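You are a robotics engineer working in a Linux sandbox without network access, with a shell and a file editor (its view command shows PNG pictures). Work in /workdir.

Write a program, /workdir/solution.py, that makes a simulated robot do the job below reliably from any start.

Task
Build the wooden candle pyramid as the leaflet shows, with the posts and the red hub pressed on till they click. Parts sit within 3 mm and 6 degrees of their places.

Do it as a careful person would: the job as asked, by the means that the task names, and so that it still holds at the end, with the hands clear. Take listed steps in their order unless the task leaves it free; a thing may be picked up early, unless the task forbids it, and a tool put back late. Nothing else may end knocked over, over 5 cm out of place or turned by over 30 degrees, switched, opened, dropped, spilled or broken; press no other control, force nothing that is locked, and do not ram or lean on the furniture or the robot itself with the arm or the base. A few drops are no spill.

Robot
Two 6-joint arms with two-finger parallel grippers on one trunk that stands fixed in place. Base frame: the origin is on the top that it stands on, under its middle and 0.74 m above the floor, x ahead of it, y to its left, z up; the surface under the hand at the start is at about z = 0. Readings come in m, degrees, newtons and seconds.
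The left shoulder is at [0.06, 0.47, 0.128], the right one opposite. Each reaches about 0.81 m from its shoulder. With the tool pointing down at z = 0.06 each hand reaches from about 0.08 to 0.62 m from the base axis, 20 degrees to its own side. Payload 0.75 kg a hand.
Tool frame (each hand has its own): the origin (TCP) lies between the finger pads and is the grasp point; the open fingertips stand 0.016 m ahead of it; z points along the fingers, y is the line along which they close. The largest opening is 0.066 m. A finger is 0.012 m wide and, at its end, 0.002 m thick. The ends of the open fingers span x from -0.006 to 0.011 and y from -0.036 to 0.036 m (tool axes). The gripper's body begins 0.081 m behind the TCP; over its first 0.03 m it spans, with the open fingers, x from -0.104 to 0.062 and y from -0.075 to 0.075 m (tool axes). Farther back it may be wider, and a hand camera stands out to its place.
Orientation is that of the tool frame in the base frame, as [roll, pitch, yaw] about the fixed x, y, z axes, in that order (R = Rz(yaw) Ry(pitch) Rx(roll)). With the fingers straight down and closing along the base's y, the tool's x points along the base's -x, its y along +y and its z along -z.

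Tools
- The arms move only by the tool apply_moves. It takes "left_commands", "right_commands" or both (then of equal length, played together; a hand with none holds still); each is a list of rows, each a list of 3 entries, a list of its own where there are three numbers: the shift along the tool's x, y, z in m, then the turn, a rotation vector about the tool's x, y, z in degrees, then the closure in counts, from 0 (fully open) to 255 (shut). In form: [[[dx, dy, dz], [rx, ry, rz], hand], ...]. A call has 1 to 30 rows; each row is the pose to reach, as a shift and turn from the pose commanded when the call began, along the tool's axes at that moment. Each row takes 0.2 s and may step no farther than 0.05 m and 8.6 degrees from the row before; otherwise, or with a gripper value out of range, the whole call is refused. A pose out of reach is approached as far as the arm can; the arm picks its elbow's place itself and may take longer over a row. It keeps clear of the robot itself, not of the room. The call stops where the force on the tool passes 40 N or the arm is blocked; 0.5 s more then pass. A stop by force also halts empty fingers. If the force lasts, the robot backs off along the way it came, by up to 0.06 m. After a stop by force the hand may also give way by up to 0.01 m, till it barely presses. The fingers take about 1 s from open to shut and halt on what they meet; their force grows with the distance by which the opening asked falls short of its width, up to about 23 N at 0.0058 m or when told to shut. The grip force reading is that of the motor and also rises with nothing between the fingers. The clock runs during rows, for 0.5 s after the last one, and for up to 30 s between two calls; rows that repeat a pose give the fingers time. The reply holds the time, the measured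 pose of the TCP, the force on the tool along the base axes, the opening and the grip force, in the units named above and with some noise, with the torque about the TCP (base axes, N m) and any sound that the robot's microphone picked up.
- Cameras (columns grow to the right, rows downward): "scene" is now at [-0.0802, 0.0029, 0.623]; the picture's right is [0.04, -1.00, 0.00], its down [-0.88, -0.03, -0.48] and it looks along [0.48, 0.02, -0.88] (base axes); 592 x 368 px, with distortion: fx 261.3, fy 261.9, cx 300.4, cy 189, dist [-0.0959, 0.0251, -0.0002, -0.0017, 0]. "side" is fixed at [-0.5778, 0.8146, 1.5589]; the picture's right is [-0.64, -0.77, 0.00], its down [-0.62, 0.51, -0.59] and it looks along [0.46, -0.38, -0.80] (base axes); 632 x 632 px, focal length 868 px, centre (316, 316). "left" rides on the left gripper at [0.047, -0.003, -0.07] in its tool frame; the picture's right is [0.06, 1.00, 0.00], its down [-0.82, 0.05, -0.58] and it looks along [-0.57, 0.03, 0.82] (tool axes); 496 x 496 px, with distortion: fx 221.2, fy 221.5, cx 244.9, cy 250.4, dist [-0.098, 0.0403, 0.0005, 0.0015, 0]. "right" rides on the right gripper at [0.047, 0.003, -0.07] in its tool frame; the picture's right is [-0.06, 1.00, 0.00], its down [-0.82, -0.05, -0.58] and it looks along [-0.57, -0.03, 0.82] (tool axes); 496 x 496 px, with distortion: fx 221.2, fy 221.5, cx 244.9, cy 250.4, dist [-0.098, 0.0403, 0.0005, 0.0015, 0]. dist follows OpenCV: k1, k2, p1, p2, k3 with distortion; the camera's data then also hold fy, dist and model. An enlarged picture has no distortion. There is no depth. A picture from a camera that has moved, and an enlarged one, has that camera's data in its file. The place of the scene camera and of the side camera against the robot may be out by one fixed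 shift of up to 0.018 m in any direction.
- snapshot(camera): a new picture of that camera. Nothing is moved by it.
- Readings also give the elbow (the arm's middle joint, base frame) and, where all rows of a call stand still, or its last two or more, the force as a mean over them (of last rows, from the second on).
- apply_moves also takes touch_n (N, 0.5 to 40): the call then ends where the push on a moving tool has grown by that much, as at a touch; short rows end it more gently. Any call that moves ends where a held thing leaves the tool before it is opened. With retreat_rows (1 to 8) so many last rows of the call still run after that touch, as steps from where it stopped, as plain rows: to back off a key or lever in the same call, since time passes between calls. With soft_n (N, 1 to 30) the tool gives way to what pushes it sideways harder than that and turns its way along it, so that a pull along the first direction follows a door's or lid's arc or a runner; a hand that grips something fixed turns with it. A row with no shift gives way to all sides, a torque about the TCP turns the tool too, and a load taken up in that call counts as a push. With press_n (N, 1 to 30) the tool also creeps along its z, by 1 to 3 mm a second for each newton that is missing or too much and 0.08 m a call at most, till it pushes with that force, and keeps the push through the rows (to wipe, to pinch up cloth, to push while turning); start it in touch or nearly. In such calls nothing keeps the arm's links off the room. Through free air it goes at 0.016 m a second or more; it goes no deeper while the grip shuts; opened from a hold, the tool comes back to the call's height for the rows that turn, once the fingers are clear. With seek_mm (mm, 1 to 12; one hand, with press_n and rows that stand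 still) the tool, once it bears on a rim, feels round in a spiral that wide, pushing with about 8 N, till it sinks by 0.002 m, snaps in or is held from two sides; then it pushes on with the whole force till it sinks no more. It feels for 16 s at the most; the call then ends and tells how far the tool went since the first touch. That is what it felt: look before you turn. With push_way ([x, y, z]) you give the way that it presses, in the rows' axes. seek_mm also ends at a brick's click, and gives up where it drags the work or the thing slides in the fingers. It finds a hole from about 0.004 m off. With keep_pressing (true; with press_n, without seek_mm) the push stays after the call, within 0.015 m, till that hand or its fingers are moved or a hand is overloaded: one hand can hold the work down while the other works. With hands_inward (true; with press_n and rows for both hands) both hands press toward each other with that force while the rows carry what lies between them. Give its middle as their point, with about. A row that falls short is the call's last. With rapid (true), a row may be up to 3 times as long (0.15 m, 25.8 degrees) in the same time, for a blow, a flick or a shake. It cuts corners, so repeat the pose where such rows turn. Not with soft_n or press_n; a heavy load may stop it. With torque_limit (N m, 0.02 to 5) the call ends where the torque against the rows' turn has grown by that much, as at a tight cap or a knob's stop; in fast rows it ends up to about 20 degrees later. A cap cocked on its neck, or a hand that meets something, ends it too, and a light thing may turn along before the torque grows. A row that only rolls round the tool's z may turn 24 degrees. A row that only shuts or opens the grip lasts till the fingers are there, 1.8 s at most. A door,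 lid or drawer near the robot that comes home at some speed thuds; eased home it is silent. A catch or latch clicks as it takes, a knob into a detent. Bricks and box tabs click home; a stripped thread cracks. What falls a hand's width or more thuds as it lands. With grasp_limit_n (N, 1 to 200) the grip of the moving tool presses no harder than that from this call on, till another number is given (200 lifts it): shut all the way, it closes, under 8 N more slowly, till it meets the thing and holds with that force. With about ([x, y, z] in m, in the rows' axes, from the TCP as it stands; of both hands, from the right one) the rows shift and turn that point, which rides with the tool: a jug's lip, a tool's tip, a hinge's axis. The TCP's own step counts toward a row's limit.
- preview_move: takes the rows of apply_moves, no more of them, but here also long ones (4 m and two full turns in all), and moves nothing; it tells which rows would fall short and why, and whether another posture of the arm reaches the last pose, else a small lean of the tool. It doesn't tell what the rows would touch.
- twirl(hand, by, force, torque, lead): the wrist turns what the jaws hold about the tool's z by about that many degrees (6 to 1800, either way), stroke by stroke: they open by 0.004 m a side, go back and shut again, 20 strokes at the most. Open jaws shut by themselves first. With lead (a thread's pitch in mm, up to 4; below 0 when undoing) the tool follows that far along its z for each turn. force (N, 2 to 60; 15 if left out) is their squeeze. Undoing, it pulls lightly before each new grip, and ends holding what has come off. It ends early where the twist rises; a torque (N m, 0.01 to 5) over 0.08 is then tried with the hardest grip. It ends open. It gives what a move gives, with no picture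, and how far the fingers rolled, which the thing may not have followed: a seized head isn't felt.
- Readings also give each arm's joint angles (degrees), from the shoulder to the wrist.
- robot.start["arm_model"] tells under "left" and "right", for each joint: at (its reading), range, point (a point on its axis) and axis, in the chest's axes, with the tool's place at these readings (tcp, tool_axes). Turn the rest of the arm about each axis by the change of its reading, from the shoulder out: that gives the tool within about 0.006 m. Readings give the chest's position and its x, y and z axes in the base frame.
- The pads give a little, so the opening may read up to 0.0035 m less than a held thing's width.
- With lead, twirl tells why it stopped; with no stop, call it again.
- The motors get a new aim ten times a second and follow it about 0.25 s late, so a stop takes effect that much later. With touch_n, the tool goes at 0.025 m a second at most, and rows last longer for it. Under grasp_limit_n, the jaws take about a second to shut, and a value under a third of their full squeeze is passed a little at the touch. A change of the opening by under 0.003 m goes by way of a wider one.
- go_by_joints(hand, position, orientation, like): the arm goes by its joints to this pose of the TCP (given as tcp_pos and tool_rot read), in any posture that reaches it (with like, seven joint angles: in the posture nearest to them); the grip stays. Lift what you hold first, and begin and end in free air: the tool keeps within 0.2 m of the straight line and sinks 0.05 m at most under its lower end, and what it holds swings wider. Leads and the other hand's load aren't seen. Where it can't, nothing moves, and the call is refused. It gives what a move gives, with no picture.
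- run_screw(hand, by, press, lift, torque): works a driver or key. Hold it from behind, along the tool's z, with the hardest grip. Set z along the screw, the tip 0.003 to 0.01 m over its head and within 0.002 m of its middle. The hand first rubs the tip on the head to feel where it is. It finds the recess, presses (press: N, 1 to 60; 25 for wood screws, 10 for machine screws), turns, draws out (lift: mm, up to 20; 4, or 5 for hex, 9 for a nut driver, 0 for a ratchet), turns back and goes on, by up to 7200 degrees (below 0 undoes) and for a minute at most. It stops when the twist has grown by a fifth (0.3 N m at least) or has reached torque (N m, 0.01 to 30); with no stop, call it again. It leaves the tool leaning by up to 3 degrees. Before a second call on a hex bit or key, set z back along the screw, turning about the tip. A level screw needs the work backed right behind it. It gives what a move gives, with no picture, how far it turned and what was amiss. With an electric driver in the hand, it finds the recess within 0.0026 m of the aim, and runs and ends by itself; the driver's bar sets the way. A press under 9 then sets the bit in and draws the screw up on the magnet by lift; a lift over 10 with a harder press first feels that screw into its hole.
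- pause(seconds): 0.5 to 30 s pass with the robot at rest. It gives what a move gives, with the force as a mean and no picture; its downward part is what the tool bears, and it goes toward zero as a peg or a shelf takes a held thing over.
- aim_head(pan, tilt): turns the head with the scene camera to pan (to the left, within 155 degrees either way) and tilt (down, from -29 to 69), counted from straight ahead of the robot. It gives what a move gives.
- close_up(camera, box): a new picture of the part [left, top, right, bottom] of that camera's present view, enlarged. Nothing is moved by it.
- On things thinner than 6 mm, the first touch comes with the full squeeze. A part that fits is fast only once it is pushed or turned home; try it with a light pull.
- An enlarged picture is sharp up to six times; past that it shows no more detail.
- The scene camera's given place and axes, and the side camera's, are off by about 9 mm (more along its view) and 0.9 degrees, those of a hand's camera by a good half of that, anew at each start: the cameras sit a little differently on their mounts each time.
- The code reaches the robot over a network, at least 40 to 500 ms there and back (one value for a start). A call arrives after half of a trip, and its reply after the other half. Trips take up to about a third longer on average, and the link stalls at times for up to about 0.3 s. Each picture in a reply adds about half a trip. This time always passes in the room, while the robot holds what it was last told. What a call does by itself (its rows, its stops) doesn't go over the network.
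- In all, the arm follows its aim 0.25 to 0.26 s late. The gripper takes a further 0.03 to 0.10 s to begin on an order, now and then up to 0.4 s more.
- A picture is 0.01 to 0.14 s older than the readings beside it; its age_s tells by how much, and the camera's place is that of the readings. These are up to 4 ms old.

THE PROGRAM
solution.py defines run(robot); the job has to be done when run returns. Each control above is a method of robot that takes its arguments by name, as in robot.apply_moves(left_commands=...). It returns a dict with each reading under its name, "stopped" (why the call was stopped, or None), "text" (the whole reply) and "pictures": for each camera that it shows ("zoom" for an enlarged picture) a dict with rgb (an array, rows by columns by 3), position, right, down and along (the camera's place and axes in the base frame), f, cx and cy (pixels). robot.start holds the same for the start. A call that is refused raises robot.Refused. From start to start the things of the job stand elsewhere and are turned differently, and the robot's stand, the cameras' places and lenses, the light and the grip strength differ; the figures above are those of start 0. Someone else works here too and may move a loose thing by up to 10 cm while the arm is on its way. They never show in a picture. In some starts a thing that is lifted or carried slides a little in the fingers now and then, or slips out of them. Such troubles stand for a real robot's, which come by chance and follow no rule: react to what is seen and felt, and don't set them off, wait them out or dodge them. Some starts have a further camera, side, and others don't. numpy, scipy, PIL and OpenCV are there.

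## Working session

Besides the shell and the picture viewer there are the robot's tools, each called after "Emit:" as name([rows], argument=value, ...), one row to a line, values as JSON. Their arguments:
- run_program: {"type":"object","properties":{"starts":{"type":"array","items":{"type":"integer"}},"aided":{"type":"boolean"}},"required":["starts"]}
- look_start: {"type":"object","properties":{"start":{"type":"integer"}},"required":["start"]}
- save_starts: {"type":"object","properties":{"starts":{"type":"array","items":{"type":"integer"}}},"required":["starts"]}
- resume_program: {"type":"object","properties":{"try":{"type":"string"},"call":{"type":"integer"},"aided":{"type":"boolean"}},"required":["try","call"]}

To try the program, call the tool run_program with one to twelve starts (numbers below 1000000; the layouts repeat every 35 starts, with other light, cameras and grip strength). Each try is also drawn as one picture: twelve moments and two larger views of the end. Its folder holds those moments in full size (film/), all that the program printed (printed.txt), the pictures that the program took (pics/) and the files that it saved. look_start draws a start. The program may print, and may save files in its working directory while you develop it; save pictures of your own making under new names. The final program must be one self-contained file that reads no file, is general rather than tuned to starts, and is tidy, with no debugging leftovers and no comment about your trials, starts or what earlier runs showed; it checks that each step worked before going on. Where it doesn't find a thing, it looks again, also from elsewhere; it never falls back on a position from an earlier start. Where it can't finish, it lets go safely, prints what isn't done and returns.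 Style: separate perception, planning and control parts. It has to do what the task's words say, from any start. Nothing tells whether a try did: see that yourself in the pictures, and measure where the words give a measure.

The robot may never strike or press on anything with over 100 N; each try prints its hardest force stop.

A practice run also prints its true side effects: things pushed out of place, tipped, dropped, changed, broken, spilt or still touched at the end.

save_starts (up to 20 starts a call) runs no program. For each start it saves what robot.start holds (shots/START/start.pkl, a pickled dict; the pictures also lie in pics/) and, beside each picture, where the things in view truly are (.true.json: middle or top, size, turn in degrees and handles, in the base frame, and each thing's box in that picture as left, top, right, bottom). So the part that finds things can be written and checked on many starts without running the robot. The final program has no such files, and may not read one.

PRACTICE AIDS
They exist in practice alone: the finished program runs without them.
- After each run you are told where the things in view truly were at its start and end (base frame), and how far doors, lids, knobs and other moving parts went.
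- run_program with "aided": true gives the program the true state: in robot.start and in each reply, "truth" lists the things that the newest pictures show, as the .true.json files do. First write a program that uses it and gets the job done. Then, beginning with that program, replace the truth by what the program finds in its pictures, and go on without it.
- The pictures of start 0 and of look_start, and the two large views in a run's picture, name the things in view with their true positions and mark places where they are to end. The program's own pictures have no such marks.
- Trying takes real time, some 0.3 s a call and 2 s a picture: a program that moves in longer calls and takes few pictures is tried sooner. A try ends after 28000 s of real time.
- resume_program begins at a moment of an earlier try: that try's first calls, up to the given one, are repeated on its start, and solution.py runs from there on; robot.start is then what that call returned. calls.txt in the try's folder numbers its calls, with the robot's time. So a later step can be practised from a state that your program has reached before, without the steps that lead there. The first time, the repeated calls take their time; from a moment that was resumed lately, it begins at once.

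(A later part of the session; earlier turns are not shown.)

```bash
cd /workdir; cat src/k_plan.py
```

```text
# ======================================================================================
# Planning: which hand takes which part where, and by which grip
# ======================================================================================

class Grip:
    """The tool's frame in a part's, and the opening with which to take it. A spare grip only serves to move it."""

    def __init__(self, cost, frame, gap, spare=False):
        self.cost, self.frame, self.gap, self.spare = cost, frame, gap, spare


def nip(frame, yaw, pitch, beyond=0.0):
    """The tool on a straight part, with the fingertips this far beyond the frame's origin."""
    return frame @ pose(aimed(yaw, pitch)) @ shift(-2, 0, beyond - FINGER_TIP)


def round_grips(z, depth, gap, best, fallen_z, beyond):
    """Grips on a turned part at the height z, with the TCP short of its axis by depth.

    The flat ones are for a fallen part, also narrower and shallower for where it lies against something."""
    grips = [Grip(abs(pitch - best) / 12, pose(aimed(0, pitch), Z * z) @ shift(-1, 0, -depth), gap, pitch < 0)
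             for pitch in (10, 20, 30, 40, -15, -30)]
    for pitch, side in itertools.product((90, 75, 60, 52, 45), (1, -1)):
        deep = beyond - (90 - pitch) / 15
        grips += [Grip(3, nip(shift(z=fallen_z), 0, side * pitch, deep), gap, True),
                  Grip(5, nip(shift(z=fallen_z), 0, side * pitch, max(deep - 4, 1.5)), 0.5 * gap + 8, True)]
    return grips


def crossbar_grips():
    grips = [Grip(abs(pitch - 20) / 12 + abs(x) / 15, nip(shift(x, 0, 5), 180, pitch), 40, abs(x) > 30 or pitch < 0)
             for x in (0, -30, 30, -60, 60, -78, 78) for pitch in (-30, -15, 5, 20, 35)]
    return grips + [Grip(3 + abs(x) / 15, nip(pose(rot(X * -90), (x, 0, 6)), yaw, pitch), 28, True)
                    for x in (0, -40, 40) for yaw in (0, 180) for pitch in (-20, 0, 25)]


def vane_grips():
    grips = [Grip(abs(pitch - 22) / 12, nip(shift(1, 0, 3.5), 180, pitch), 22, pitch > 30) for pitch in (10, 20, 30, 40)]
    for yaw, pitch in itertools.product((0, 180), (10, 25, -10, 40, -30)):
        for roll in range(0, 360, 15):
            stem = pose(rot(X * roll), (14, 0, 5.1))
            grips.append(Grip(1 + abs(wrap(roll, 90)) / 30, nip(stem, yaw, pitch, 3 + abs(wrap(roll, 90)) / 20), 24, True))
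        for roll in (0, 180):
            blade = pose(rot(X * (BLADE_TWIST + roll)), (54, 0, 5))
            grips.append(Grip(4, nip(blade, yaw, pitch, 3.5), 48, True))
    peg = pose(rot(X * 180), (0, 0, -6))
    return grips + [Grip(3, nip(peg, yaw, pitch, 2), 18, True) for yaw in (90, -90) for pitch in (22, -22, 32, -32)]


class Landing:
    """A way to set a part down: the attitude in which it is let go, and the rest into which it settles."""

    def __init__(self, kind, rest, attitude):
        self.kind, self.rest, self.attitude = kind, rest, kind.landed(attitude)

    @functools.lru_cache(4096)
    def suits(self, grip):
        tools = [self.attitude @ turn @ grip.frame for turn in HANDLING[self.kind].spins]
        return any(tool[2, 2] < FLATTEST and clears_table(tool, grip.gap) for tool in tools)


class Handling:
    """How a kind is held and fitted.

    parting: the opening that lets it go; rim: its height over the seat where it meets it;
    tips: for a rest, an attitude from which it tips into that."""

    def __init__(self, kind, grips, parting, rim, tips=(), clicks=False):
        self.parting, self.rim, self.clicks = parting, rim, clicks
        self.spins = [spin(angle) for angle in range(0, 360, kind.period if kind.period >= 180 else 15)]
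        seen = [carry(inverse(grip.frame), kind.cloud) for grip in grips]
        self.grips = [grip for grip, points in zip(grips, seen)
                      if PALM.distance(points).min() > 10 and make_fingers(grip.gap).distance(points).min() > 0]
        self.usual = [grip for grip in self.grips if not grip.spare]
        self.landings = [Landing(kind, *way) for way in sorted([*enumerate(kind.rests), *tips], key=FIRST)]


HANDLING = {
    TURNTABLE: Handling(TURNTABLE, round_grips(50, 4, 40, 28, 50, 12), 40, 12, [(0, lying(0, 28))]),
    SNOWMAN: Handling(SNOWMAN, round_grips(15, 9, 38, 28, 19.5, 9), 36, 7.8),
    POST: Handling(POST, round_grips(52, 4, 36, 20, 56, 8), 34, 11.5, clicks=True),
    CANDLE: Handling(CANDLE, round_grips(38, 6, 32, 22, 40, 5), 30, 11),
    CROSSBAR: Handling(CROSSBAR, crossbar_grips(), 38, 16, [(0, lying(0, 0, 50))]),
    HUB: Handling(HUB, round_grips(26, 10, 34, 20, 28, 8), 32, 12, [(0, lying(0, 28))], clicks=True),
    VANE: Handling(VANE, vane_grips(), 17, 12, [(0, lying(0, 4, -50)), (1, lying(0, -4, -108))]),
}
STAND_OFF, LIFT, FLATTEST = 45, 35, -0.45
Move = collections.namedtuple('Move', 'cost hand part grip hold spot')


def strain(joints):
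    """How awkward a posture is: near the end of the reach or of a joint's range, or twisted."""
    if not is_sound(joints) or joints[2] < 30 or joints[4] < 16 or (np.abs(joints[[3, 5]]) > 158).any():
        return np.inf
    short = np.array([48 - joints[2], joints[2] - 140, 38 - joints[4], joints[4] - 105, abs(joints[5]) - 135,
                      80 - wrist_radius(joints)]).clip(0)
    return float(abs(joints[3]) / 60 + abs(joints[5]) / 90 + short @ (0.15, 0.1, 0.12, 0.1, 0.1, 0.08))


class Reach:
    """The best way for a hand to hold a part by one grip in one of several frames.

    Its floor is known at once; its cost, which counts the room round the hand, is worked out on demand."""

    def __init__(self, space, frames, grip, rise=LIFT):
        self.space, self.grip, self.rise, self.frame = space, grip, rise, None
        tools = [(frame @ grip.frame, frame) for frame in frames if frame[2] @ grip.frame[:, 2] < FLATTEST]
        self.options = sorted(((strain(space.kinematics.solve(tool)) + 3 * space.dislike(tool), frame)
                               for tool, frame in tools), key=FIRST)
        self.floor = self.options[0][0] if self.options else np.inf

    def cost(self):
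        best = np.inf
        for floor, frame in self.options:
            if floor >= best - 0.3:
                break
            tool = frame @ self.grip.frame
            ways = (-STAND_OFF * tool[:3, 2], Z * self.rise)
            cost = max(floor, *(strain(self.space.kinematics.solve(moved(tool, way))) - 1 for way in ways))
            room = self.space.room_along(tool, *ways, enough=8.0) if cost < best else -1
            cost += (8 - room) / 3 if room >= 0 else np.inf
            if cost < best and -np.inf < self.space.room_at(moved(tool, ways[0] + Z * 50), enough=0.0) < 0:
                cost += 4
            if cost < best:
                best, self.frame = cost, frame
        return best

    def hold(self, part):
        """The tool's frame in the part's."""
        return inverse(part.world()) @ self.frame @ self.grip.frame


def cheapest(choices, count=1, limit=np.inf):
    """The best few of the choices (extra cost, reaches, anything), each with its whole cost first."""
    best = []
    for floor, extra, reaches, about in sorted(((extra + sum(reach.floor for reach in reaches), extra, reaches, about)
                                                for extra, reaches, about in choices), key=FIRST):
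        bar = best[-1][0] if len(best) == count else limit
        if floor >= bar:
            break
        for reach in reaches:
            floor += reach.cost - reach.floor if floor < bar else 0
        if floor < bar:
            best = sorted(best + [(floor, reaches, about)], key=FIRST)[:count]
    return best


class Planner:
    REGRIP = 7

    def __init__(self, scene):
        self.scene, self.hands = scene, list(scene.hands.values())
        self.taboos, self.leeway = {hand: [] for hand in self.hands}, 0

    def space(self, hand, gap, *without, leeway=0):
        """The free space of the bare hand, with the other hand taken to be out of the way."""
        shapes = self.scene.shapes(hand.load, *self.hands, *without)
        return Space(hand.kinematics, shapes, gap, None, self.leeway + leeway, self.taboos[hand])

    def roadway(self, hand):
        """The free space of the hand as it is now, load and all."""
        load = carry(hand.load.frame, hand.load.kind.cloud) if hand.load else None
        return Space(hand.kinematics, self.scene.shapes(hand.load, hand), hand.gap, load)

    def at_rest(self, space, kind, frame, grip):
        return Reach(space, [frame @ turn for turn in HANDLING[kind].spins], grip)

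    def at_seat(self, space, seat, grip):
        return Reach(space, [seat.world() @ turn for turn in HANDLING[seat.kind].spins], grip, rim_height(seat.kind) + 25)

    def picks(self, kind):
        """For each hand, loose part and grip: the grip's cost and the reach."""
        for hand, part in itertools.product(self.hands, self.scene.loose(kind)):
            spaces = {gap: self.space(hand, gap, part) for gap in {grip.gap for grip in HANDLING[kind].grips}}
            frame = part.world()
            for grip in HANDLING[kind].grips:
                yield grip.cost, [self.at_rest(spaces[grip.gap], kind, frame, grip)], (hand, part)

    def fittings(self, kind):
        """For each hand, free seat and grip: the grip's cost and the reach."""
        for hand in self.hands:
            space = self.space(hand, HANDLING[kind].parting)
            for seat, grip in itertools.product(self.scene.free(kind), HANDLING[kind].usual):
                yield grip.cost, [self.at_seat(space, seat, grip)], (hand, seat)

    def next_move(self, kind):
        """The best move: a part goes straight to a seat or to a spot from where it gets there, or the rotor is turned."""
        picks, fittings = list(self.picks(kind)), list(self.fittings(kind))
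        if not cheapest(fittings):
            return self.cranking(kind)
        direct = [(extra, pick + fitting, (hand, part))
                  for (extra, pick, (hand, part)), (_, fitting, (other, _)) in itertools.product(picks, fittings)
                  if hand is other and pick[0].grip is fitting[0].grip]
        moves = [Move(cost, hand, part, pick.grip, pick.hold(part), None) for cost, (pick, _), (hand, part) in cheapest(direct)]
        if moves and moves[0].cost < self.REGRIP + 6:
            return moves[0]
        rests = {part: kind.leans(part.world()).argmin() for part in self.scene.loose(kind)}
        for landing in HANDLING[kind].landings:
            able = [pick for pick in picks if landing.rest <= rests[pick[2][1]] and landing.suits(pick[1][0].grip)]
            firsts = [(cost, pick.grip, hand, (part, pick)) for cost, (pick,), (hand, part) in self.best_of_each(able)]
            moves += [Move(cost, hand, part, pick.grip, pick.hold(part), put.frame) for cost, (put, _), (hand, (part, pick))
                      in cheapest(self.handovers(landing, firsts, fittings), limit=moves[0].cost if moves else np.inf)]
            if moves:
                return min(moves, key=FIRST)
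        return None

    def best_of_each(self, choices):
        return [best for hand in self.hands for best in cheapest([choice for choice in choices if choice[2][0] is hand], 2)]

    def onward(self, landing, fittings):
        """The grips by which a part gets on after this landing: into its seat, or else into a better rest."""
        if landing.rest == 0:
            return [(cost, fitting.grip, hand, None) for cost, (fitting,), (hand, _) in self.best_of_each(fittings)]
        handling = HANDLING[landing.kind]
        lies = next(other for other in handling.landings if other.rest == landing.rest)
        grips = [grip for better in handling.landings if better.rest < landing.rest
                 for grip in sorted(handling.grips, key=lambda grip: grip.cost) if lies.suits(grip) and better.suits(grip)]
        return [(grip.cost, grip, hand, None) for hand in self.hands for grip in grips[:4]]

    def handovers(self, landing, firsts, fittings):
        """The choices of landing a part by one of the first grips, and taking it anew by one that brings it on."""
        kind, lasts = landing.kind, self.onward(landing, fittings) if firsts else []
        spaces = {(hand, grip): self.space(hand, grip.gap) for _, grip, hand, _ in firsts + lasts}
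        settled = kind.landed(kind.rests[landing.rest])
        for spot in self.spots(landing) if lasts else ():
            puts, takes = ([(cost, self.at_rest(spaces[hand, grip], kind, spot @ frame, grip), (hand, about))
                            for cost, grip, hand, about in ends]
                           for ends, frame in ((firsts, landing.attitude), (lasts, settled)))
            for (first, put, about), (last, take, _) in itertools.product(puts, takes):
                yield self.REGRIP + first + last, [put, take], about

    def held_grip(self, hand, seated):
        """The grip by which the hand really holds its load, with the opening that lets it go in a seat or on the table."""
        return Grip(0, inverse(hand.load.frame), HANDLING[hand.load.kind].parting if seated else hand.gap + 14)

    def seat_for(self, hand):
        """A seat that the load can be brought to as it is held, and its frame there; else None."""
        kind, grip = hand.load.kind, self.held_grip(hand, True)
        space = self.space(hand, grip.gap, leeway=2)
        choices = [(0, [self.at_seat(space, seat, grip)], seat) for seat in self.scene.free(kind) if is_steady(kind, grip)]
        return next(((seat, reach.frame) for _, (reach,), seat in cheapest(choices)), None)

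    def spot_for(self, hand, planned=None):
        """A frame on the table in which to set the load down as it is held; else None."""
        kind, grip = hand.load.kind, self.held_grip(hand, False)
        space = self.space(hand, grip.gap, leeway=2)

        def options():
            if planned is not None:
                yield [(0, [self.at_rest(space, kind, planned, grip)], None)]
            landings = [landing for landing in HANDLING[kind].landings if landing.suits(grip)]
            for landing in landings:
                yield self.handovers(landing, [(0, grip, hand, None)], list(self.fittings(kind)))
            for landing in landings + [Landing(kind, None, pose(aimed(0, 10)) @ hand.load.frame)]:
                yield [(0, [self.at_rest(space, kind, spot @ landing.attitude, grip)], None) for spot in self.spots(landing)]

        return next((reaches[0].frame for choices in options() for _, reaches, _ in cheapest(choices)), None)

    def supplier(self, kind):
        """The hand that is to fit the next parts to the rotor: the one nearest to them, if it reaches."""
        seat = self.scene.free(kind)[0]
        axis = seat.parent.world()[:3, 3]

        def cost(hand):
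            facing = shift(*axis) @ spin(bearing(hand.kinematics.shoulder - axis) - yaw_of(seat.frame)) @ seat.frame
            tool = moved(facing, Z * 40) @ HANDLING[kind].usual[-2].frame
            away = sum(norm(hand.kinematics.shoulder - part.world()[:3, 3]) for part in self.scene.loose(kind))
            return strain(hand.kinematics.solve(tool)) > 3, away

        return min(self.hands, key=cost)

    def swing(self, hand, tool, kind):
        """How much nearer a swing of the rotor can bring a free seat to its supplier, and the poses of that swing."""
        best = (0, [])
        if not self.scene.free(kind):
            return best
        rotor = self.scene.one(TURNTABLE)
        axis, space = shift(*rotor.world()[:3, 3]), self.space(hand, HANDLING[kind].parting, *self.scene.family(rotor))
        facing = bearing(self.supplier(kind).kinematics.shoulder - axis[:3, 3])
        bearings = np.array([bearing(seat.world()[:3, 3] - axis[:3, 3]) - facing for seat in self.scene.free(kind)])
        for step in (-5, 5):
            tools = []
            for angle in range(step, 25 * step, step):
                tools.append(axis @ spin(angle) @ inverse(axis) @ tool)
                ends = (tools[-1], tools[-1] @ shift(z=-STAND_OFF))
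                awkward = max(strain(hand.kinematics.solve(end)) for end in ends)
                if awkward > 3.5 or space.room_at(*ends) < 3:
                    break
                before, after = (max(np.abs(wrap(bearings + turn)).min(), 20) for turn in (0, angle - 2.4 * step))
                best = max(best, (before - after - 8 * awkward, tools[:]), key=FIRST)
        return best

    def cranking(self, kind):
        """The best move that only turns the rotor, by a part already fitted to it."""
        moves = []
        for hand, seat in itertools.product(self.hands, self.scene.seats):
            if seat.kind is kind and seat.part and seat.parent is not self.scene.one(BASE):
                space = self.space(hand, HANDLING[kind].parting, seat.part)
                grips = [Grip(grip.cost, grip.frame, HANDLING[kind].parting) for grip in HANDLING[kind].usual]
                for cost, (reach,), _ in cheapest([(grip.cost, [self.at_seat(space, seat, grip)], None) for grip in grips]):
                    gain = self.swing(hand, reach.frame @ reach.grip.frame, kind)[0]
                    moves += [Move(cost - gain / 10, hand, seat.part, reach.grip, reach.hold(seat.part), None)] * int(gain > 0)
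        return min(moves, key=FIRST, default=None)

    def outlook(self, hand, point, turn):
        """A pose well above everything from which the hand's camera sees the point, turned off the arm's heading."""
        yaw, space = bearing(point - hand.kinematics.shoulder) + turn, self.roadway(hand)
        for height, back, pitch in itertools.product((195, 250), (110, 160, 210), (15, 30) if turn else (35, 15)):
            tool = pose(aimed(yaw, pitch), point * (1, 1, 0) - heading(yaw) * back + Z * height)
            if strain(hand.kinematics.solve(tool)) < 3 and space.room_at(tool) >= 25:
                return tool
        return None

    def spots(self, landing):
        """Frames on the bare table over which a part may be landed, in the reach of both hands or of either."""
        kind, (low, high) = landing.kind, self.scene.table
        wide = np.linalg.norm(carry(landing.attitude, kind.cloud)[:, :2], axis=1).max()
        places = np.pad(grid(*(np.arange(low[k] + 110, high[k] - 110, 45) for k in (0, 1))), ((0, 0), (0, 1)))
        absent = self.hands + [hand.load for hand in self.hands]
        room = np.min([solid.distance(carry(inverse(frame), places + Z * 10)) for solid, frame in self.scene.shapes(*absent)], 0)
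        places = places[np.argsort(-np.minimum(room, wide + 50) + np.abs(places - (270, 0, 0)) @ (0.1, 0.04, 0))]
        zones = (cdist(places, [hand.kinematics.shoulder for hand in self.hands]) < 590) @ (1, 2)
        places = np.vstack([places[zones == zone][:count] for zone, count in ((3, 24), (1, 8), (2, 8))])
        yaws = range(0, 360, 30) if tilt_of(landing.attitude) > 1 else range(0, 180, 30) if kind is CROSSBAR else [0]
        spots = (shift(*place) @ spin(yaw) for place in places for yaw in yaws)
        return [spot for spot in spots if self.scene.clearance(kind, spot @ landing.attitude, *absent) > 22]


def rim_height(kind):
    """The height over its seat where a part first meets the pyramid."""
    return SHAFT_TOP + WASHER_TOP - PLATE_TOP - POST_SHOULDER if kind is CROSSBAR else HANDLING[kind].rim


def is_steady(kind, grip):
    """Whether this grip is near enough to one that is meant for fitting the part."""
    handling = HANDLING[kind]
    steps = [difference(turn @ usual.frame, grip.frame) for usual in handling.usual for turn in handling.spins]
    return abs(grip.frame[2, 1]) < 0.14 and any(norm(step[:3]) < 20 and norm(step[3:]) < 25 for step in steps)


def squarings(kind, hold):
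    """The rolls by which a part may square itself between the closing fingers."""
    askew = wrap(bearing(hold[1:3, 1]), 90)
    if kind is not VANE or abs(hold[0, 1]) > 0.5 or abs(askew) < 8:
        return [np.eye(4)]
    return [shift(z=5.1) @ pose(rot(X * roll)) @ shift(z=-5.1) for roll in (0, askew, askew - 90 * np.sign(askew))]


def slides(load):
    """The larger changes of a part that has slid between the fingers; `load` is its frame in the tool's."""
    pinch = shift(z=FINGER_TIP / 2)
    steps = [pose(rot(Y * angle)) for angle in (12, -12, 25, -25, 40, -40)] + [shift(*way) for way in (8 * X, -8 * X, 8 * Z)]
    return [inverse(load) @ pinch @ step @ inverse(pinch) @ load for step in steps]
```

```bash
cd /workdir; cat src/g_eyes.py src/h_survey.py
```

```text
# ======================================================================================
# Perception: taking pictures and measuring known things in them
# ======================================================================================

def camera_frame(picture):
    left, _, right = np.linalg.svd(np.c_[picture['right'], picture['down'], picture['along']])
    return pose(left @ right, 1000 * np.array(picture['position']))


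class Camera(Body):
    def __init__(self, belief, name, picture):
        super().__init__(belief)
        self.name, self.palette = name, Palette(picture['rgb'], 3.5 if name in SIDES else 4.2)
        self.size = np.array(picture['rgb'].shape[1::-1])
        self.lens = np.array([[picture['f'], 0, picture['cx']], [0, picture.get('fy', picture['f']), picture['cy']], [0, 0, 1]])
        self.distortion = np.array(picture.get('dist', np.zeros(5)), float)

    def box_round(self, points, margin, zoom=6):
        """The part of the picture, in its proportions, that shows these points of the world."""
        seen = carry(inverse(self.world()), points)
        seen = np.c_[np.clip(seen[:, :2] / seen[:, 2:].clip(10), -1.3, 1.3), np.ones(len(seen))]
        pixels = cv2.projectPoints(seen, np.zeros(3), np.zeros(3), self.lens, self.distortion)[0][:, 0]
        low, high = np.clip(pixels.min(0) - margin, 0, self.size), np.clip(pixels.max(0) + margin, 0, self.size)
        size = self.size * np.clip(((high - low) / self.size).max(), min(1 / zoom, 1), 1)
        corner = np.clip((low + high - size) / 2, 0, self.size - size)
        return [int(value) for value in (*corner, *(corner + size))]


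class Eyes:
    """Measures things with the cameras and corrects the belief."""

    FINEST, CLEAR = 0.2, 0.72

    def __init__(self, rig, scene):
        self.rig, self.belief, self.scene = rig, rig.belief, scene

    def take(self, camera, box):
        picture = self.rig.call('close_up', camera=camera.name, box=box)['pictures']['zoom']
        if camera.name in self.rig.hands:
            self.rig.hands[camera.name].follow(camera_frame(picture) @ inverse(camera.link))
        else:
            camera.link = camera_frame(picture)
        return View(picture, camera.palette)

    def frame(self, camera, bodies, slack=0):
        """A close-up of these things, with room for the doubt about them."""
        points = np.vstack([carry(body.world(), body.kind.cloud) for body in bodies])
        zoom = 6
        for body in bodies:
            frame, spread, _ = self.belief.between(camera, body)
            scale = norm(carry(frame, body.kind.solid.bounds()[0])) / camera.lens[0, 0]
            slack = max(slack, 2.5 * np.sqrt(np.diag(spread)[:3].max()) / scale)
            zoom = min(zoom, scale / self.FINEST)
        return self.take(camera, camera.box_round(points, 8 + slack, zoom))

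    def others(self, camera, *without):
        """All else that may show or hide something, in the camera's frame."""
        hand, eye = self.rig.hands.get(camera.name), inverse(camera.world())
        shapes = self.scene.shapes(hand, *without) + (hand.shapes()[:1] if hand else [])
        return [(solid, eye @ frame) for solid, frame in shapes]

    def fit(self, camera, view, body, change=np.eye(4)):
        """The best fit near where the thing is believed to be after this change."""
        prior, spread, _ = self.belief.between(camera, body)
        steps = adjoint(inverse(change))
        prior, spread = prior @ change, steps @ spread @ steps.T + Belief.MODEL_ERROR
        sight = (view, body.kind.solid, self.others(camera, body))
        best = Fit([sight], prior, spread)
        start = best_shift(sight, prior, spread)
        if norm(start[:3, 3] - best.frame[:3, 3]) > 1.5:
            best = max(best, Fit([sight], prior, spread, start), key=Fit.merit)
        best.change = change
        return best

    def measure(self, camera, view, body, changes=(np.eye(4),)):
        """Fits the thing near where it is believed to be, or may have slid. Gives the fit; None if it is not there."""
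        fit = max((self.fit(camera, view, body, change) for change in changes), key=Fit.merit)
        if fit.support < self.CLEAR and body.slack is not None:
            firm = self.belief.spread.copy()
            body.loosen(*body.slack)
            loose = max((self.fit(camera, view, body, change) for change in changes), key=Fit.merit)
            if loose.trusted() and loose.support > fit.support + 0.1:
                fit = loose
            else:
                self.belief.spread = firm
        if not fit.trusted():
            return None
        body.change(fit.change)
        self.belief.learn(camera, body, fit.frame, fit.information, fit.pull)
        return fit

    def look(self, camera, body):
        """Takes a picture of a thing and measures it; if it rides round on another, that one first."""
        if not self.scene.rides(body):
            return self.measure(camera, self.frame(camera, [body]), body)
        self.scene.right_rotor()
        view = self.frame(camera, [body, body.parent])
        self.measure_turning(camera, view, body.parent)
        return self.measure(camera, view, body)

    def glance(self, camera, bodies):
        """Takes in what one picture shows clearly of these things."""
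        view = self.frame(camera, bodies)
        for body in bodies:
            fit = self.fit(camera, view, body)
            if fit.trusted() and fit.support > self.CLEAR:
                self.belief.learn(camera, body, fit.frame, fit.information, fit.pull)

    def measure_turning(self, camera, view, body):
        """Measures a thing that may have turned about its axis by any angle."""
        prior, frame = self.belief.between(camera, body)[0], self.fit(camera, view, body).frame
        missed = [thing.kind for thing in self.scene.lost() if body.parent]
        seats = [seat for seat in self.scene.seats
                 if seat.parent is body and seat.kind in RIDERS and (seat.part or seat.kind in missed)]
        dial = Dial(view, body.kind, frame @ spin(-difference(prior, frame)[5]), self.others(camera, *self.scene.family(body)))
        angle, lead = dial.read(seats)
        body.change(spin(angle))
        body.loosen((0.1, 0.1, 0.1, 0.2, 0.2, 3 if lead > 20 else 10))
        return self.measure(camera, view, body)

    def find_mount(self, hand):
        """Finds where the camera sits on the hand from the fingers, seen at two openings."""
        sights = []
        for gap in (26, 56):
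            hand.set_gap(gap)
            view = self.take(hand.camera, [int(side) for side in hand.camera.size.take([0, 1, 0, 1]) * (0.22, 0.2, 0.78, 0.76)])
            sights.append((view, make_fingers(hand.gap, False), ()))
        prior = start = inverse(hand.camera.link)
        for reach, step, width in ((18, 2, 6), (2, 0.5, 3)):
            offsets = grid(*[np.arange(-reach, reach + step, step)] * 3)
            scores = sum(Outline(view, solid, start).scan(offsets, width) for view, solid, _ in sights)
            start = moved(start, offsets[scores.argmax()])
        fit = Fit(sights, prior, np.diag(np.square([7, 7, 7, 0.6, 0.6, 0.6])), start)
        if fit.support > 0.45:
            hand.camera.put(hand, prior @ inverse(fit.frame), (0.15, 0.15, 0.2, 0.1, 0.1, 0.1))
        return fit.support > 0.45


class Dial:
    """Finds how far a thing has turned about its axis, by drawing it at every angle and comparing the colours.

    Evidence is the area, in square mm, by which a drawing agrees better with the picture."""

    ANGLES = np.arange(0, 360, 3)

    def __init__(self, view, kind, frame, others):
        self.view, self.kind, self.frame, self.others = view, kind, frame, others

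    def evidence(self, kind, local, angles, backdrop):
        """For each angle: what is gained by drawing a thing at this place, turned so, over the backdrop."""
        view, points = self.view, carry(local, kind.cloud)
        middle = Z * (points[:, 2].min() + points[:, 2].max()) / 2
        radius, middle = np.linalg.norm(points - middle, axis=1).max(), carry(self.frame, middle)
        stride = max(1.0, view.focal / norm(middle) * min(radius / 50, 2))
        pixels = grid(*(np.arange(2, size - 2, stride) for size in view.size))
        pixels = pixels[np.linalg.norm(np.cross(view.rays(pixels), middle), axis=1) < radius]
        rays = view.rays(pixels)
        depth, stuff = cast_all(backdrop, rays)[:2]
        before, gains = view.like(stuff, pixels), []
        for angle in angles:
            far, material = cast_all([(kind.solid, self.frame @ spin(angle) @ local)], rays)[:2]
            gains.append((view.like(material, pixels) - before)[far < depth].sum())
        return np.array(gains) * (stride * norm(middle) / view.focal) ** 2

    def read(self, seats):
        """The likeliest angle, given that these seats are or may be filled, and its lead over the average."""
        scores = self.evidence(self.kind, np.eye(4), self.ANGLES[self.ANGLES < self.kind.period], self.others)
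        scores = np.resize(scores, len(self.ANGLES))
        if seats:
            local = spin(-yaw_of(seats[0].frame)) @ seats[0].frame
            rider = self.evidence(seats[0].kind, local, self.ANGLES, self.others + [(self.kind.solid, self.frame)])
            for seat in seats:
                scores += np.roll(rider.clip(-100 if seat.part else 0), -round(yaw_of(seat.frame) / 3))
        best = (scores - 0.3 * np.abs(wrap(self.ANGLES))).argmax()
        return wrap(self.ANGLES[best]), scores[best] - scores.mean()


def best_shift(sight, frame, spread):
    """The frame, shifted within its doubt to where the colours along the outline agree best."""
    view, solid, others = sight
    outline = Outline(view, solid, frame, others)
    sizes, axes = np.linalg.eigh(frame[:3, :3] @ spread[:3, :3] @ frame[:3, :3].T)
    middle, radius = solid.bounds()
    middle = carry(frame, middle)
    across = np.maximum(np.linalg.norm(np.cross(axes.T, unit(middle)), axis=1), radius / norm(middle))
    stride = max(1.5 * outline.scale, (np.sqrt(sizes.clip(0)) * across).max() / 6)
    counts = (3 * np.sqrt(sizes.clip(0)) * across / stride).astype(int)
    offsets = grid(*(np.arange(-count, count + 1) for count in counts)) * (stride / across) @ axes.T
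    return moved(frame, offsets[outline.scan(offsets, max(2, stride / outline.scale)).argmax()])


# ======================================================================================
# Perception: finding things whose places are not known
# ======================================================================================

def stencil(kind, frame):
    """Points on the thing as the camera would see it, their materials, a ring round it, and its heart."""
    middle, radius = kind.solid.bounds()
    middle, span = carry(frame, middle), np.linspace(-1.15, 1.15, 39) * radius
    rays = unit(middle + grid(span, span, [0]) @ turn_between(Z, middle).T)
    far, material = (layer.reshape(39, 39) for layer in cast_all([(kind.solid, frame)], rays)[:2])
    gap, nearest = ndimage.distance_transform_edt(~np.isfinite(far), return_indices=True)
    points = rays.reshape(39, 39, 3) * far[tuple(nearest)][..., None]
    low = carry(inverse(frame), points)[..., 2] < 100
    depth = ndimage.distance_transform_edt(low & (material == kind.colour))
    heart = points.reshape(-1, 3)[(depth - np.linalg.norm(points - middle, axis=2) / radius).argmax()]
    inside, ring = low & (gap == 0), low & (gap > 1) & (gap < 2.3)
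    thin = inside.sum() // 70 + 1
    return points[inside][::thin], material[inside][::thin], points[ring][::ring.sum() // 50 + 1], heart


class Search:
    """Matches the things' colours with those parts of a view that nothing known explains."""

    LEAST = 0.5

    def __init__(self, view, eye, others):
        self.view, self.eye = view, eye
        self.stride = max(1, round(3 * view.focal / eye[2, 3] * -eye[2, 2]))
        self.looks = view.looks[:, ::self.stride, ::self.stride]
        self.rays = view.rays(grid(*(np.arange(count) * self.stride for count in self.looks.shape[1:]))[:, ::-1])
        self.taken = np.zeros(self.looks.shape, bool)
        self.taken[:] = (self.rays @ eye[2, :3] > -0.2).reshape(self.looks.shape[1:])
        for solid, frame in others:
            self.explain(solid, frame)

    def explain(self, solid, frame):
        material = cast_all([(solid, frame)], self.rays)[1].reshape(self.looks.shape[1:])
        for stuff in set(np.unique(material)) - {TABLE}:
            layers = slice(None) if stuff in (GRIPPER, BROWN, PAPER) else stuff
            self.taken[layers] |= cv2.dilate(np.uint8(material == stuff), np.ones((5, 5))) > 0

    def sample(self, layers, material, points):
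        pixels = self.view.project(points)
        column, row = np.moveaxis(np.rint(pixels / self.stride).astype(int), -1, 0)
        return layers[material, row.clip(0, layers.shape[1] - 1), column.clip(0, layers.shape[2] - 1)]

    def slide(self, rays, point):
        """The level shifts, in the camera's frame, that bring the point onto each ray."""
        up = self.eye[2, :3]
        return rays * ((point @ up) / (rays @ up))[:, None] - point

    def placings(self, kind, rest):
        """Frames in this rest and every heading near each patch of the thing's colour, with the rays to that patch."""
        step, below = int(kind.solid.bounds()[1] / 100) + 1, inverse(self.eye)[:3, 3]
        seeds = np.zeros(self.looks.shape[1:], bool)
        seeds[::step, ::step] = True
        seeds = self.rays[(seeds & (self.looks[kind.colour] > 0.6) & ~self.taken[kind.colour]).ravel()]
        spots = carry(self.eye, below + self.slide(seeds, below))[:, :2]
        cells = np.unique(spots // max(0.35 * self.eye[2, 3], 60), axis=0, return_inverse=True)[1].ravel()
        for cell, yaw in itertools.product(np.unique(cells), kind.yaws(rest)):
            frame = spin(yaw) @ rest
            middle = carry(frame, kind.solid.bounds()[0])[:2]
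            yield shift(*(spots[cells == cell].mean(0) - middle)) @ frame, seeds[cells == cell]

    def matches(self, kind, placings):
        """The frames at which the colours agree, each with its points in the camera's frame; the best first."""
        fresh = self.looks * ~self.taken
        shown = np.maximum(np.maximum(fresh, fresh[kind.colour]), np.float32(0.45) * self.taken.any(0))
        radius, inward, found = kind.solid.bounds()[1], inverse(self.eye), []
        for frame, seeds in placings:
            inside, material, ring, heart = stencil(kind, inward @ frame)
            shifts = np.zeros((1, 3)) if seeds is None else self.slide(seeds, heart)
            scores = self.sample(shown, material, inside + shifts[:, None]).mean(1)
            shifts, scores = shifts[scores > self.LEAST], scores[scores > self.LEAST]
            scores = scores - self.sample(fresh, kind.colour, ring + shifts[:, None]).mean(1)
            while len(scores) and scores.max() > self.LEAST:
                best = shifts[scores.argmax()]
                found.append((scores.max(), moved(frame, self.eye[:3, :3] @ best), inside + best))
                scores = np.where(np.linalg.norm(shifts - best, axis=1) > 0.7 * radius, scores, 0)
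        return [match[1:] for match in sorted(found, key=FIRST, reverse=True)]

    def candidates(self, kind, rests, seats):
        """For each likely place, the rival frames of the thing there. Its rests take turns in proposing places."""
        middle, radius = kind.solid.bounds()
        marks = middle + radius * np.array([0 * Z, Z, X * (kind.period >= 180)])
        lists = [self.matches(kind, self.placings(kind, rest)) for rest in rests]
        lists[0][:0] = self.matches(kind, [(seat, None) for seat in seats])
        tried = []

        def is_new(frame):
            return all(np.abs(carry(frame - other, marks)).max() > 15 for other in tried)

        for frame, inside in filter(None, itertools.chain(*itertools.zip_longest(*lists))):
            free = self.sample(self.looks[kind.colour, None] * ~self.taken[kind.colour], 0, inside).mean() > 0.25
            if free and is_new(frame):
                tried.append(frame)
                rivals = [next((other for other, _ in matches if norm(carry(other - frame, middle)) < 0.6 * radius), frame)
                          for matches in lists]
                rivals = list(filter(is_new, rivals))
                tried += rivals
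                yield [frame] + rivals


class Survey:
    """Finds the table and everything on it."""

    ON_TABLE = (300, 300, 0.1, 0.05, 0.05, 8)
    ASKEW = (300, 300, 2, 5, 5, 10)

    def __init__(self, rig, scene, eyes):
        self.rig, self.belief, self.scene, self.eyes = rig, rig.belief, scene, eyes

    def overview(self, camera):
        return self.eyes.take(camera, [0, 0, *map(int, camera.size)])

    def map_table(self, view):
        """Takes the table's edges from its green top, and tells walls from a neighbouring table."""
        eye = self.rig.head.world()
        green = ndimage.binary_opening(cv2.GaussianBlur(view.looks[TABLE], (0, 0), 1) > 0.6, iterations=2)
        labels = ndimage.label(green)[0]
        rays = view.rays(np.argwhere(labels == np.bincount(labels[green]).argmax())[:, ::-1]) @ eye[:3, :3].T
        points = eye[:3, 3] - rays * eye[2, 3] / rays[:, 2:]
        low, high = points.min(0), points.max(0)
        walled = []
        for turn in (0, 90, 180, 270):
            beyond = (low + high) / 2 + heading(turn) * ((high - low) / 2 + 50)
            beyond = carry(inverse(eye), beyond + np.outer(range(-100, 300, 10), abs(heading(turn + 90))))
            walled.append(turn != 180 and view.like(WOOD, view.project(beyond)).mean() < 0.4)
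        self.scene.table, self.scene.room = (low, high), [(make_room(low, high, walled), np.eye(4))]

    def tiles(self, camera):
        """Enlarged pictures that together cover the camera's view."""
        for corner in grid((0.3, 0, 0.6), (0.15, 0.4)):
            yield self.eyes.take(camera, [int(side) for side in np.r_[corner, corner + 0.4] * np.tile(camera.size, 2)])

    def search(self, camera, view):
        """Looks for all lost things in this view; when few are left, also for fallen ones."""
        fallen = len(self.scene.lost()) < 6
        search = Search(view, camera.world(), self.eyes.others(camera))
        for kind in dict.fromkeys(thing.kind for thing in self.scene.lost()):
            wanted = [thing for thing in self.scene.lost() if thing.kind is kind]
            rests = kind.rests if fallen else kind.rests[:1]
            seats = [rack.world() @ seat for rack in self.scene.all(RACK) for seat in RACK_SEATS if kind is VANE]
            search.eye, misses = camera.world(), 0
            for rivals in search.candidates(kind, rests, seats):
                if not self.scene.is_on_table(carry(rivals[0], kind.solid.bounds()[0])):
                    continue
                if self.confirm(camera, wanted[0], [frame for rival in rivals for frame in self.borne(camera, kind, rival)]):
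                    for member in self.scene.family(wanted.pop(0)):
                        search.explain(member.kind.solid, inverse(camera.world()) @ member.world())
                else:
                    misses += 1
                if not wanted or misses > 1 + len(rests) + len(wanted):
                    break

    def search_seats(self, camera):
        """Looks whether lost parts are in fact in their seats."""
        for thing in self.scene.lost():
            seats = [seat for seat in self.scene.free(thing.kind) if seat.parent in self.scene.pyramid()]
            if seats:
                view = self.eyes.frame(camera, [seats[0].parent, self.suppose(camera, thing, seats[0].world())])
                if thing.kind in RIDERS:
                    self.scene.right_rotor()
                    self.eyes.measure_turning(camera, view, seats[0].parent)
                for seat in seats:
                    likely = self.presence(camera, view, self.suppose(camera, thing, seat.world()), 0) > 0.4
                    if likely and self.confirm(camera, thing, [seat.world()]):
                        break

    def borne(self, camera, kind, frame):
        """Where on the line of sight to this frame the thing may lie: on the table, or on something flat."""
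        if kind in (LEAFLET, BASE, RACK) or kind.lowest(frame) > 2:
            return [frame]
        floors = [(thing.kind.solid, inverse(thing.world())) for thing in self.scene.things
                  if thing.kind in (BASE, RACK) or thing is self.scene.seats[0].part]
        sight, frames = camera.world()[:3, 3] - carry(frame, kind.solid.bounds()[0]), []
        for height in (0, PLATE_TOP, RACK_TOP, WASHER_TOP + DISC_TOP):
            raised = moved(frame, sight * height / sight[2])
            foot = carry(raised, kind.solid.bounds()[0]) * (1, 1, 0) + Z * height
            sunk = np.any([solid.distance(carry(inward @ raised, kind.cloud)) < -3 for solid, inward in floors], axis=0)
            held = height == 0 or any(abs(solid.distance(carry(inward, [foot]))[0]) < 2 for solid, inward in floors)
            frames += [raised] * int(held and sunk.mean() < 0.2)
        return frames or [frame]

    def suppose(self, camera, thing, frame):
        """Believes the thing to be on the line of sight to this frame, and at its height."""
        if thing.kind is BASE:
            frame = pose(rot(Z * yaw_of(thing.frame)), frame[:3, 3])
        standing = tilt_of(frame) < 1 and frame[2, 3] < 1 and thing.kind is not LEAFLET
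        thing.put(None, frame, self.ON_TABLE if standing else self.ASKEW)
        seen = self.belief.between(camera, thing)[0]
        ray = unit(inverse(seen)[:3, 3] - thing.kind.solid.bounds()[0])
        self.belief.learn(camera, thing, seen, np.pad((np.eye(3) - np.outer(ray, ray)) / 4 ** 2, (0, 3)))
        return thing

    def confirm(self, camera, thing, rivals):
        """Takes a closer look at a place, and keeps the best of the rival frames if its edges are there."""
        thing.slack = None
        view = self.eyes.frame(camera, [self.suppose(camera, thing, rivals[0])])
        self.scene.found.add(thing)
        if len(rivals) > 1:
            merits = [self.eyes.fit(camera, view, self.suppose(camera, thing, frame)).merit() for frame in rivals]
            self.suppose(camera, thing, rivals[np.argmax(merits)])
        turning = thing.kind in (BASE, TURNTABLE, HUB) and tilt_of(thing.frame) < 5
        fit = (self.eyes.measure_turning if turning else self.eyes.measure)(camera, view, thing)
        if fit and fit.count > 40:
            self.scene.settle(thing, (1, 1, 1, 1, 1, 2))
        else:
            self.scene.forget(thing)
        return thing in self.scene.found

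    def sweep(self, camera, view):
        """Searches the camera's whole view, then piece by piece; tells whether all is found."""
        for piece in itertools.chain([view], self.tiles(camera)):
            self.search(camera, piece)
            if not self.scene.lost():
                return True
        return False

    def presence(self, camera, view, thing, if_hidden=1):
        """How much the thing's place looks like it (0 to 1), where it would stand out."""
        points, materials = stencil(thing.kind, inverse(camera.world()) @ thing.world())[:2]
        far, behind = cast_all(self.eyes.others(camera, thing), unit(points))[:2]
        pixels = view.project(points)
        shown = view.holds(pixels) & (far > np.linalg.norm(points, axis=1) - 1)
        telling = shown & (behind != materials)
        like = np.maximum(view.like(materials, pixels), view.like(thing.kind.colour, pixels) * (behind != thing.kind.colour))
        return like[telling].mean() if shown.mean() > 0.4 and telling.mean() > 0.15 else if_hidden

    def doubts(self):
        """The things that seem to have left their places. Under the crossbar, the snowmen no longer show well."""
        head = self.rig.head
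        view, unseen = self.overview(head), (LEAFLET, SNOWMAN) if self.scene.one(CROSSBAR).parent else (LEAFLET,)
        return [thing for thing in self.scene.things if thing.kind not in unseen and self.presence(head, view, thing) < 0.25]

    def recheck(self, things):
        """Measures the base and these things with the head, and forgets those that are not there."""
        for thing in dict.fromkeys(self.scene.all(BASE) + things):
            if self.scene.known(thing) and not self.eyes.look(self.rig.head, thing):
                self.scene.forget(thing)
```

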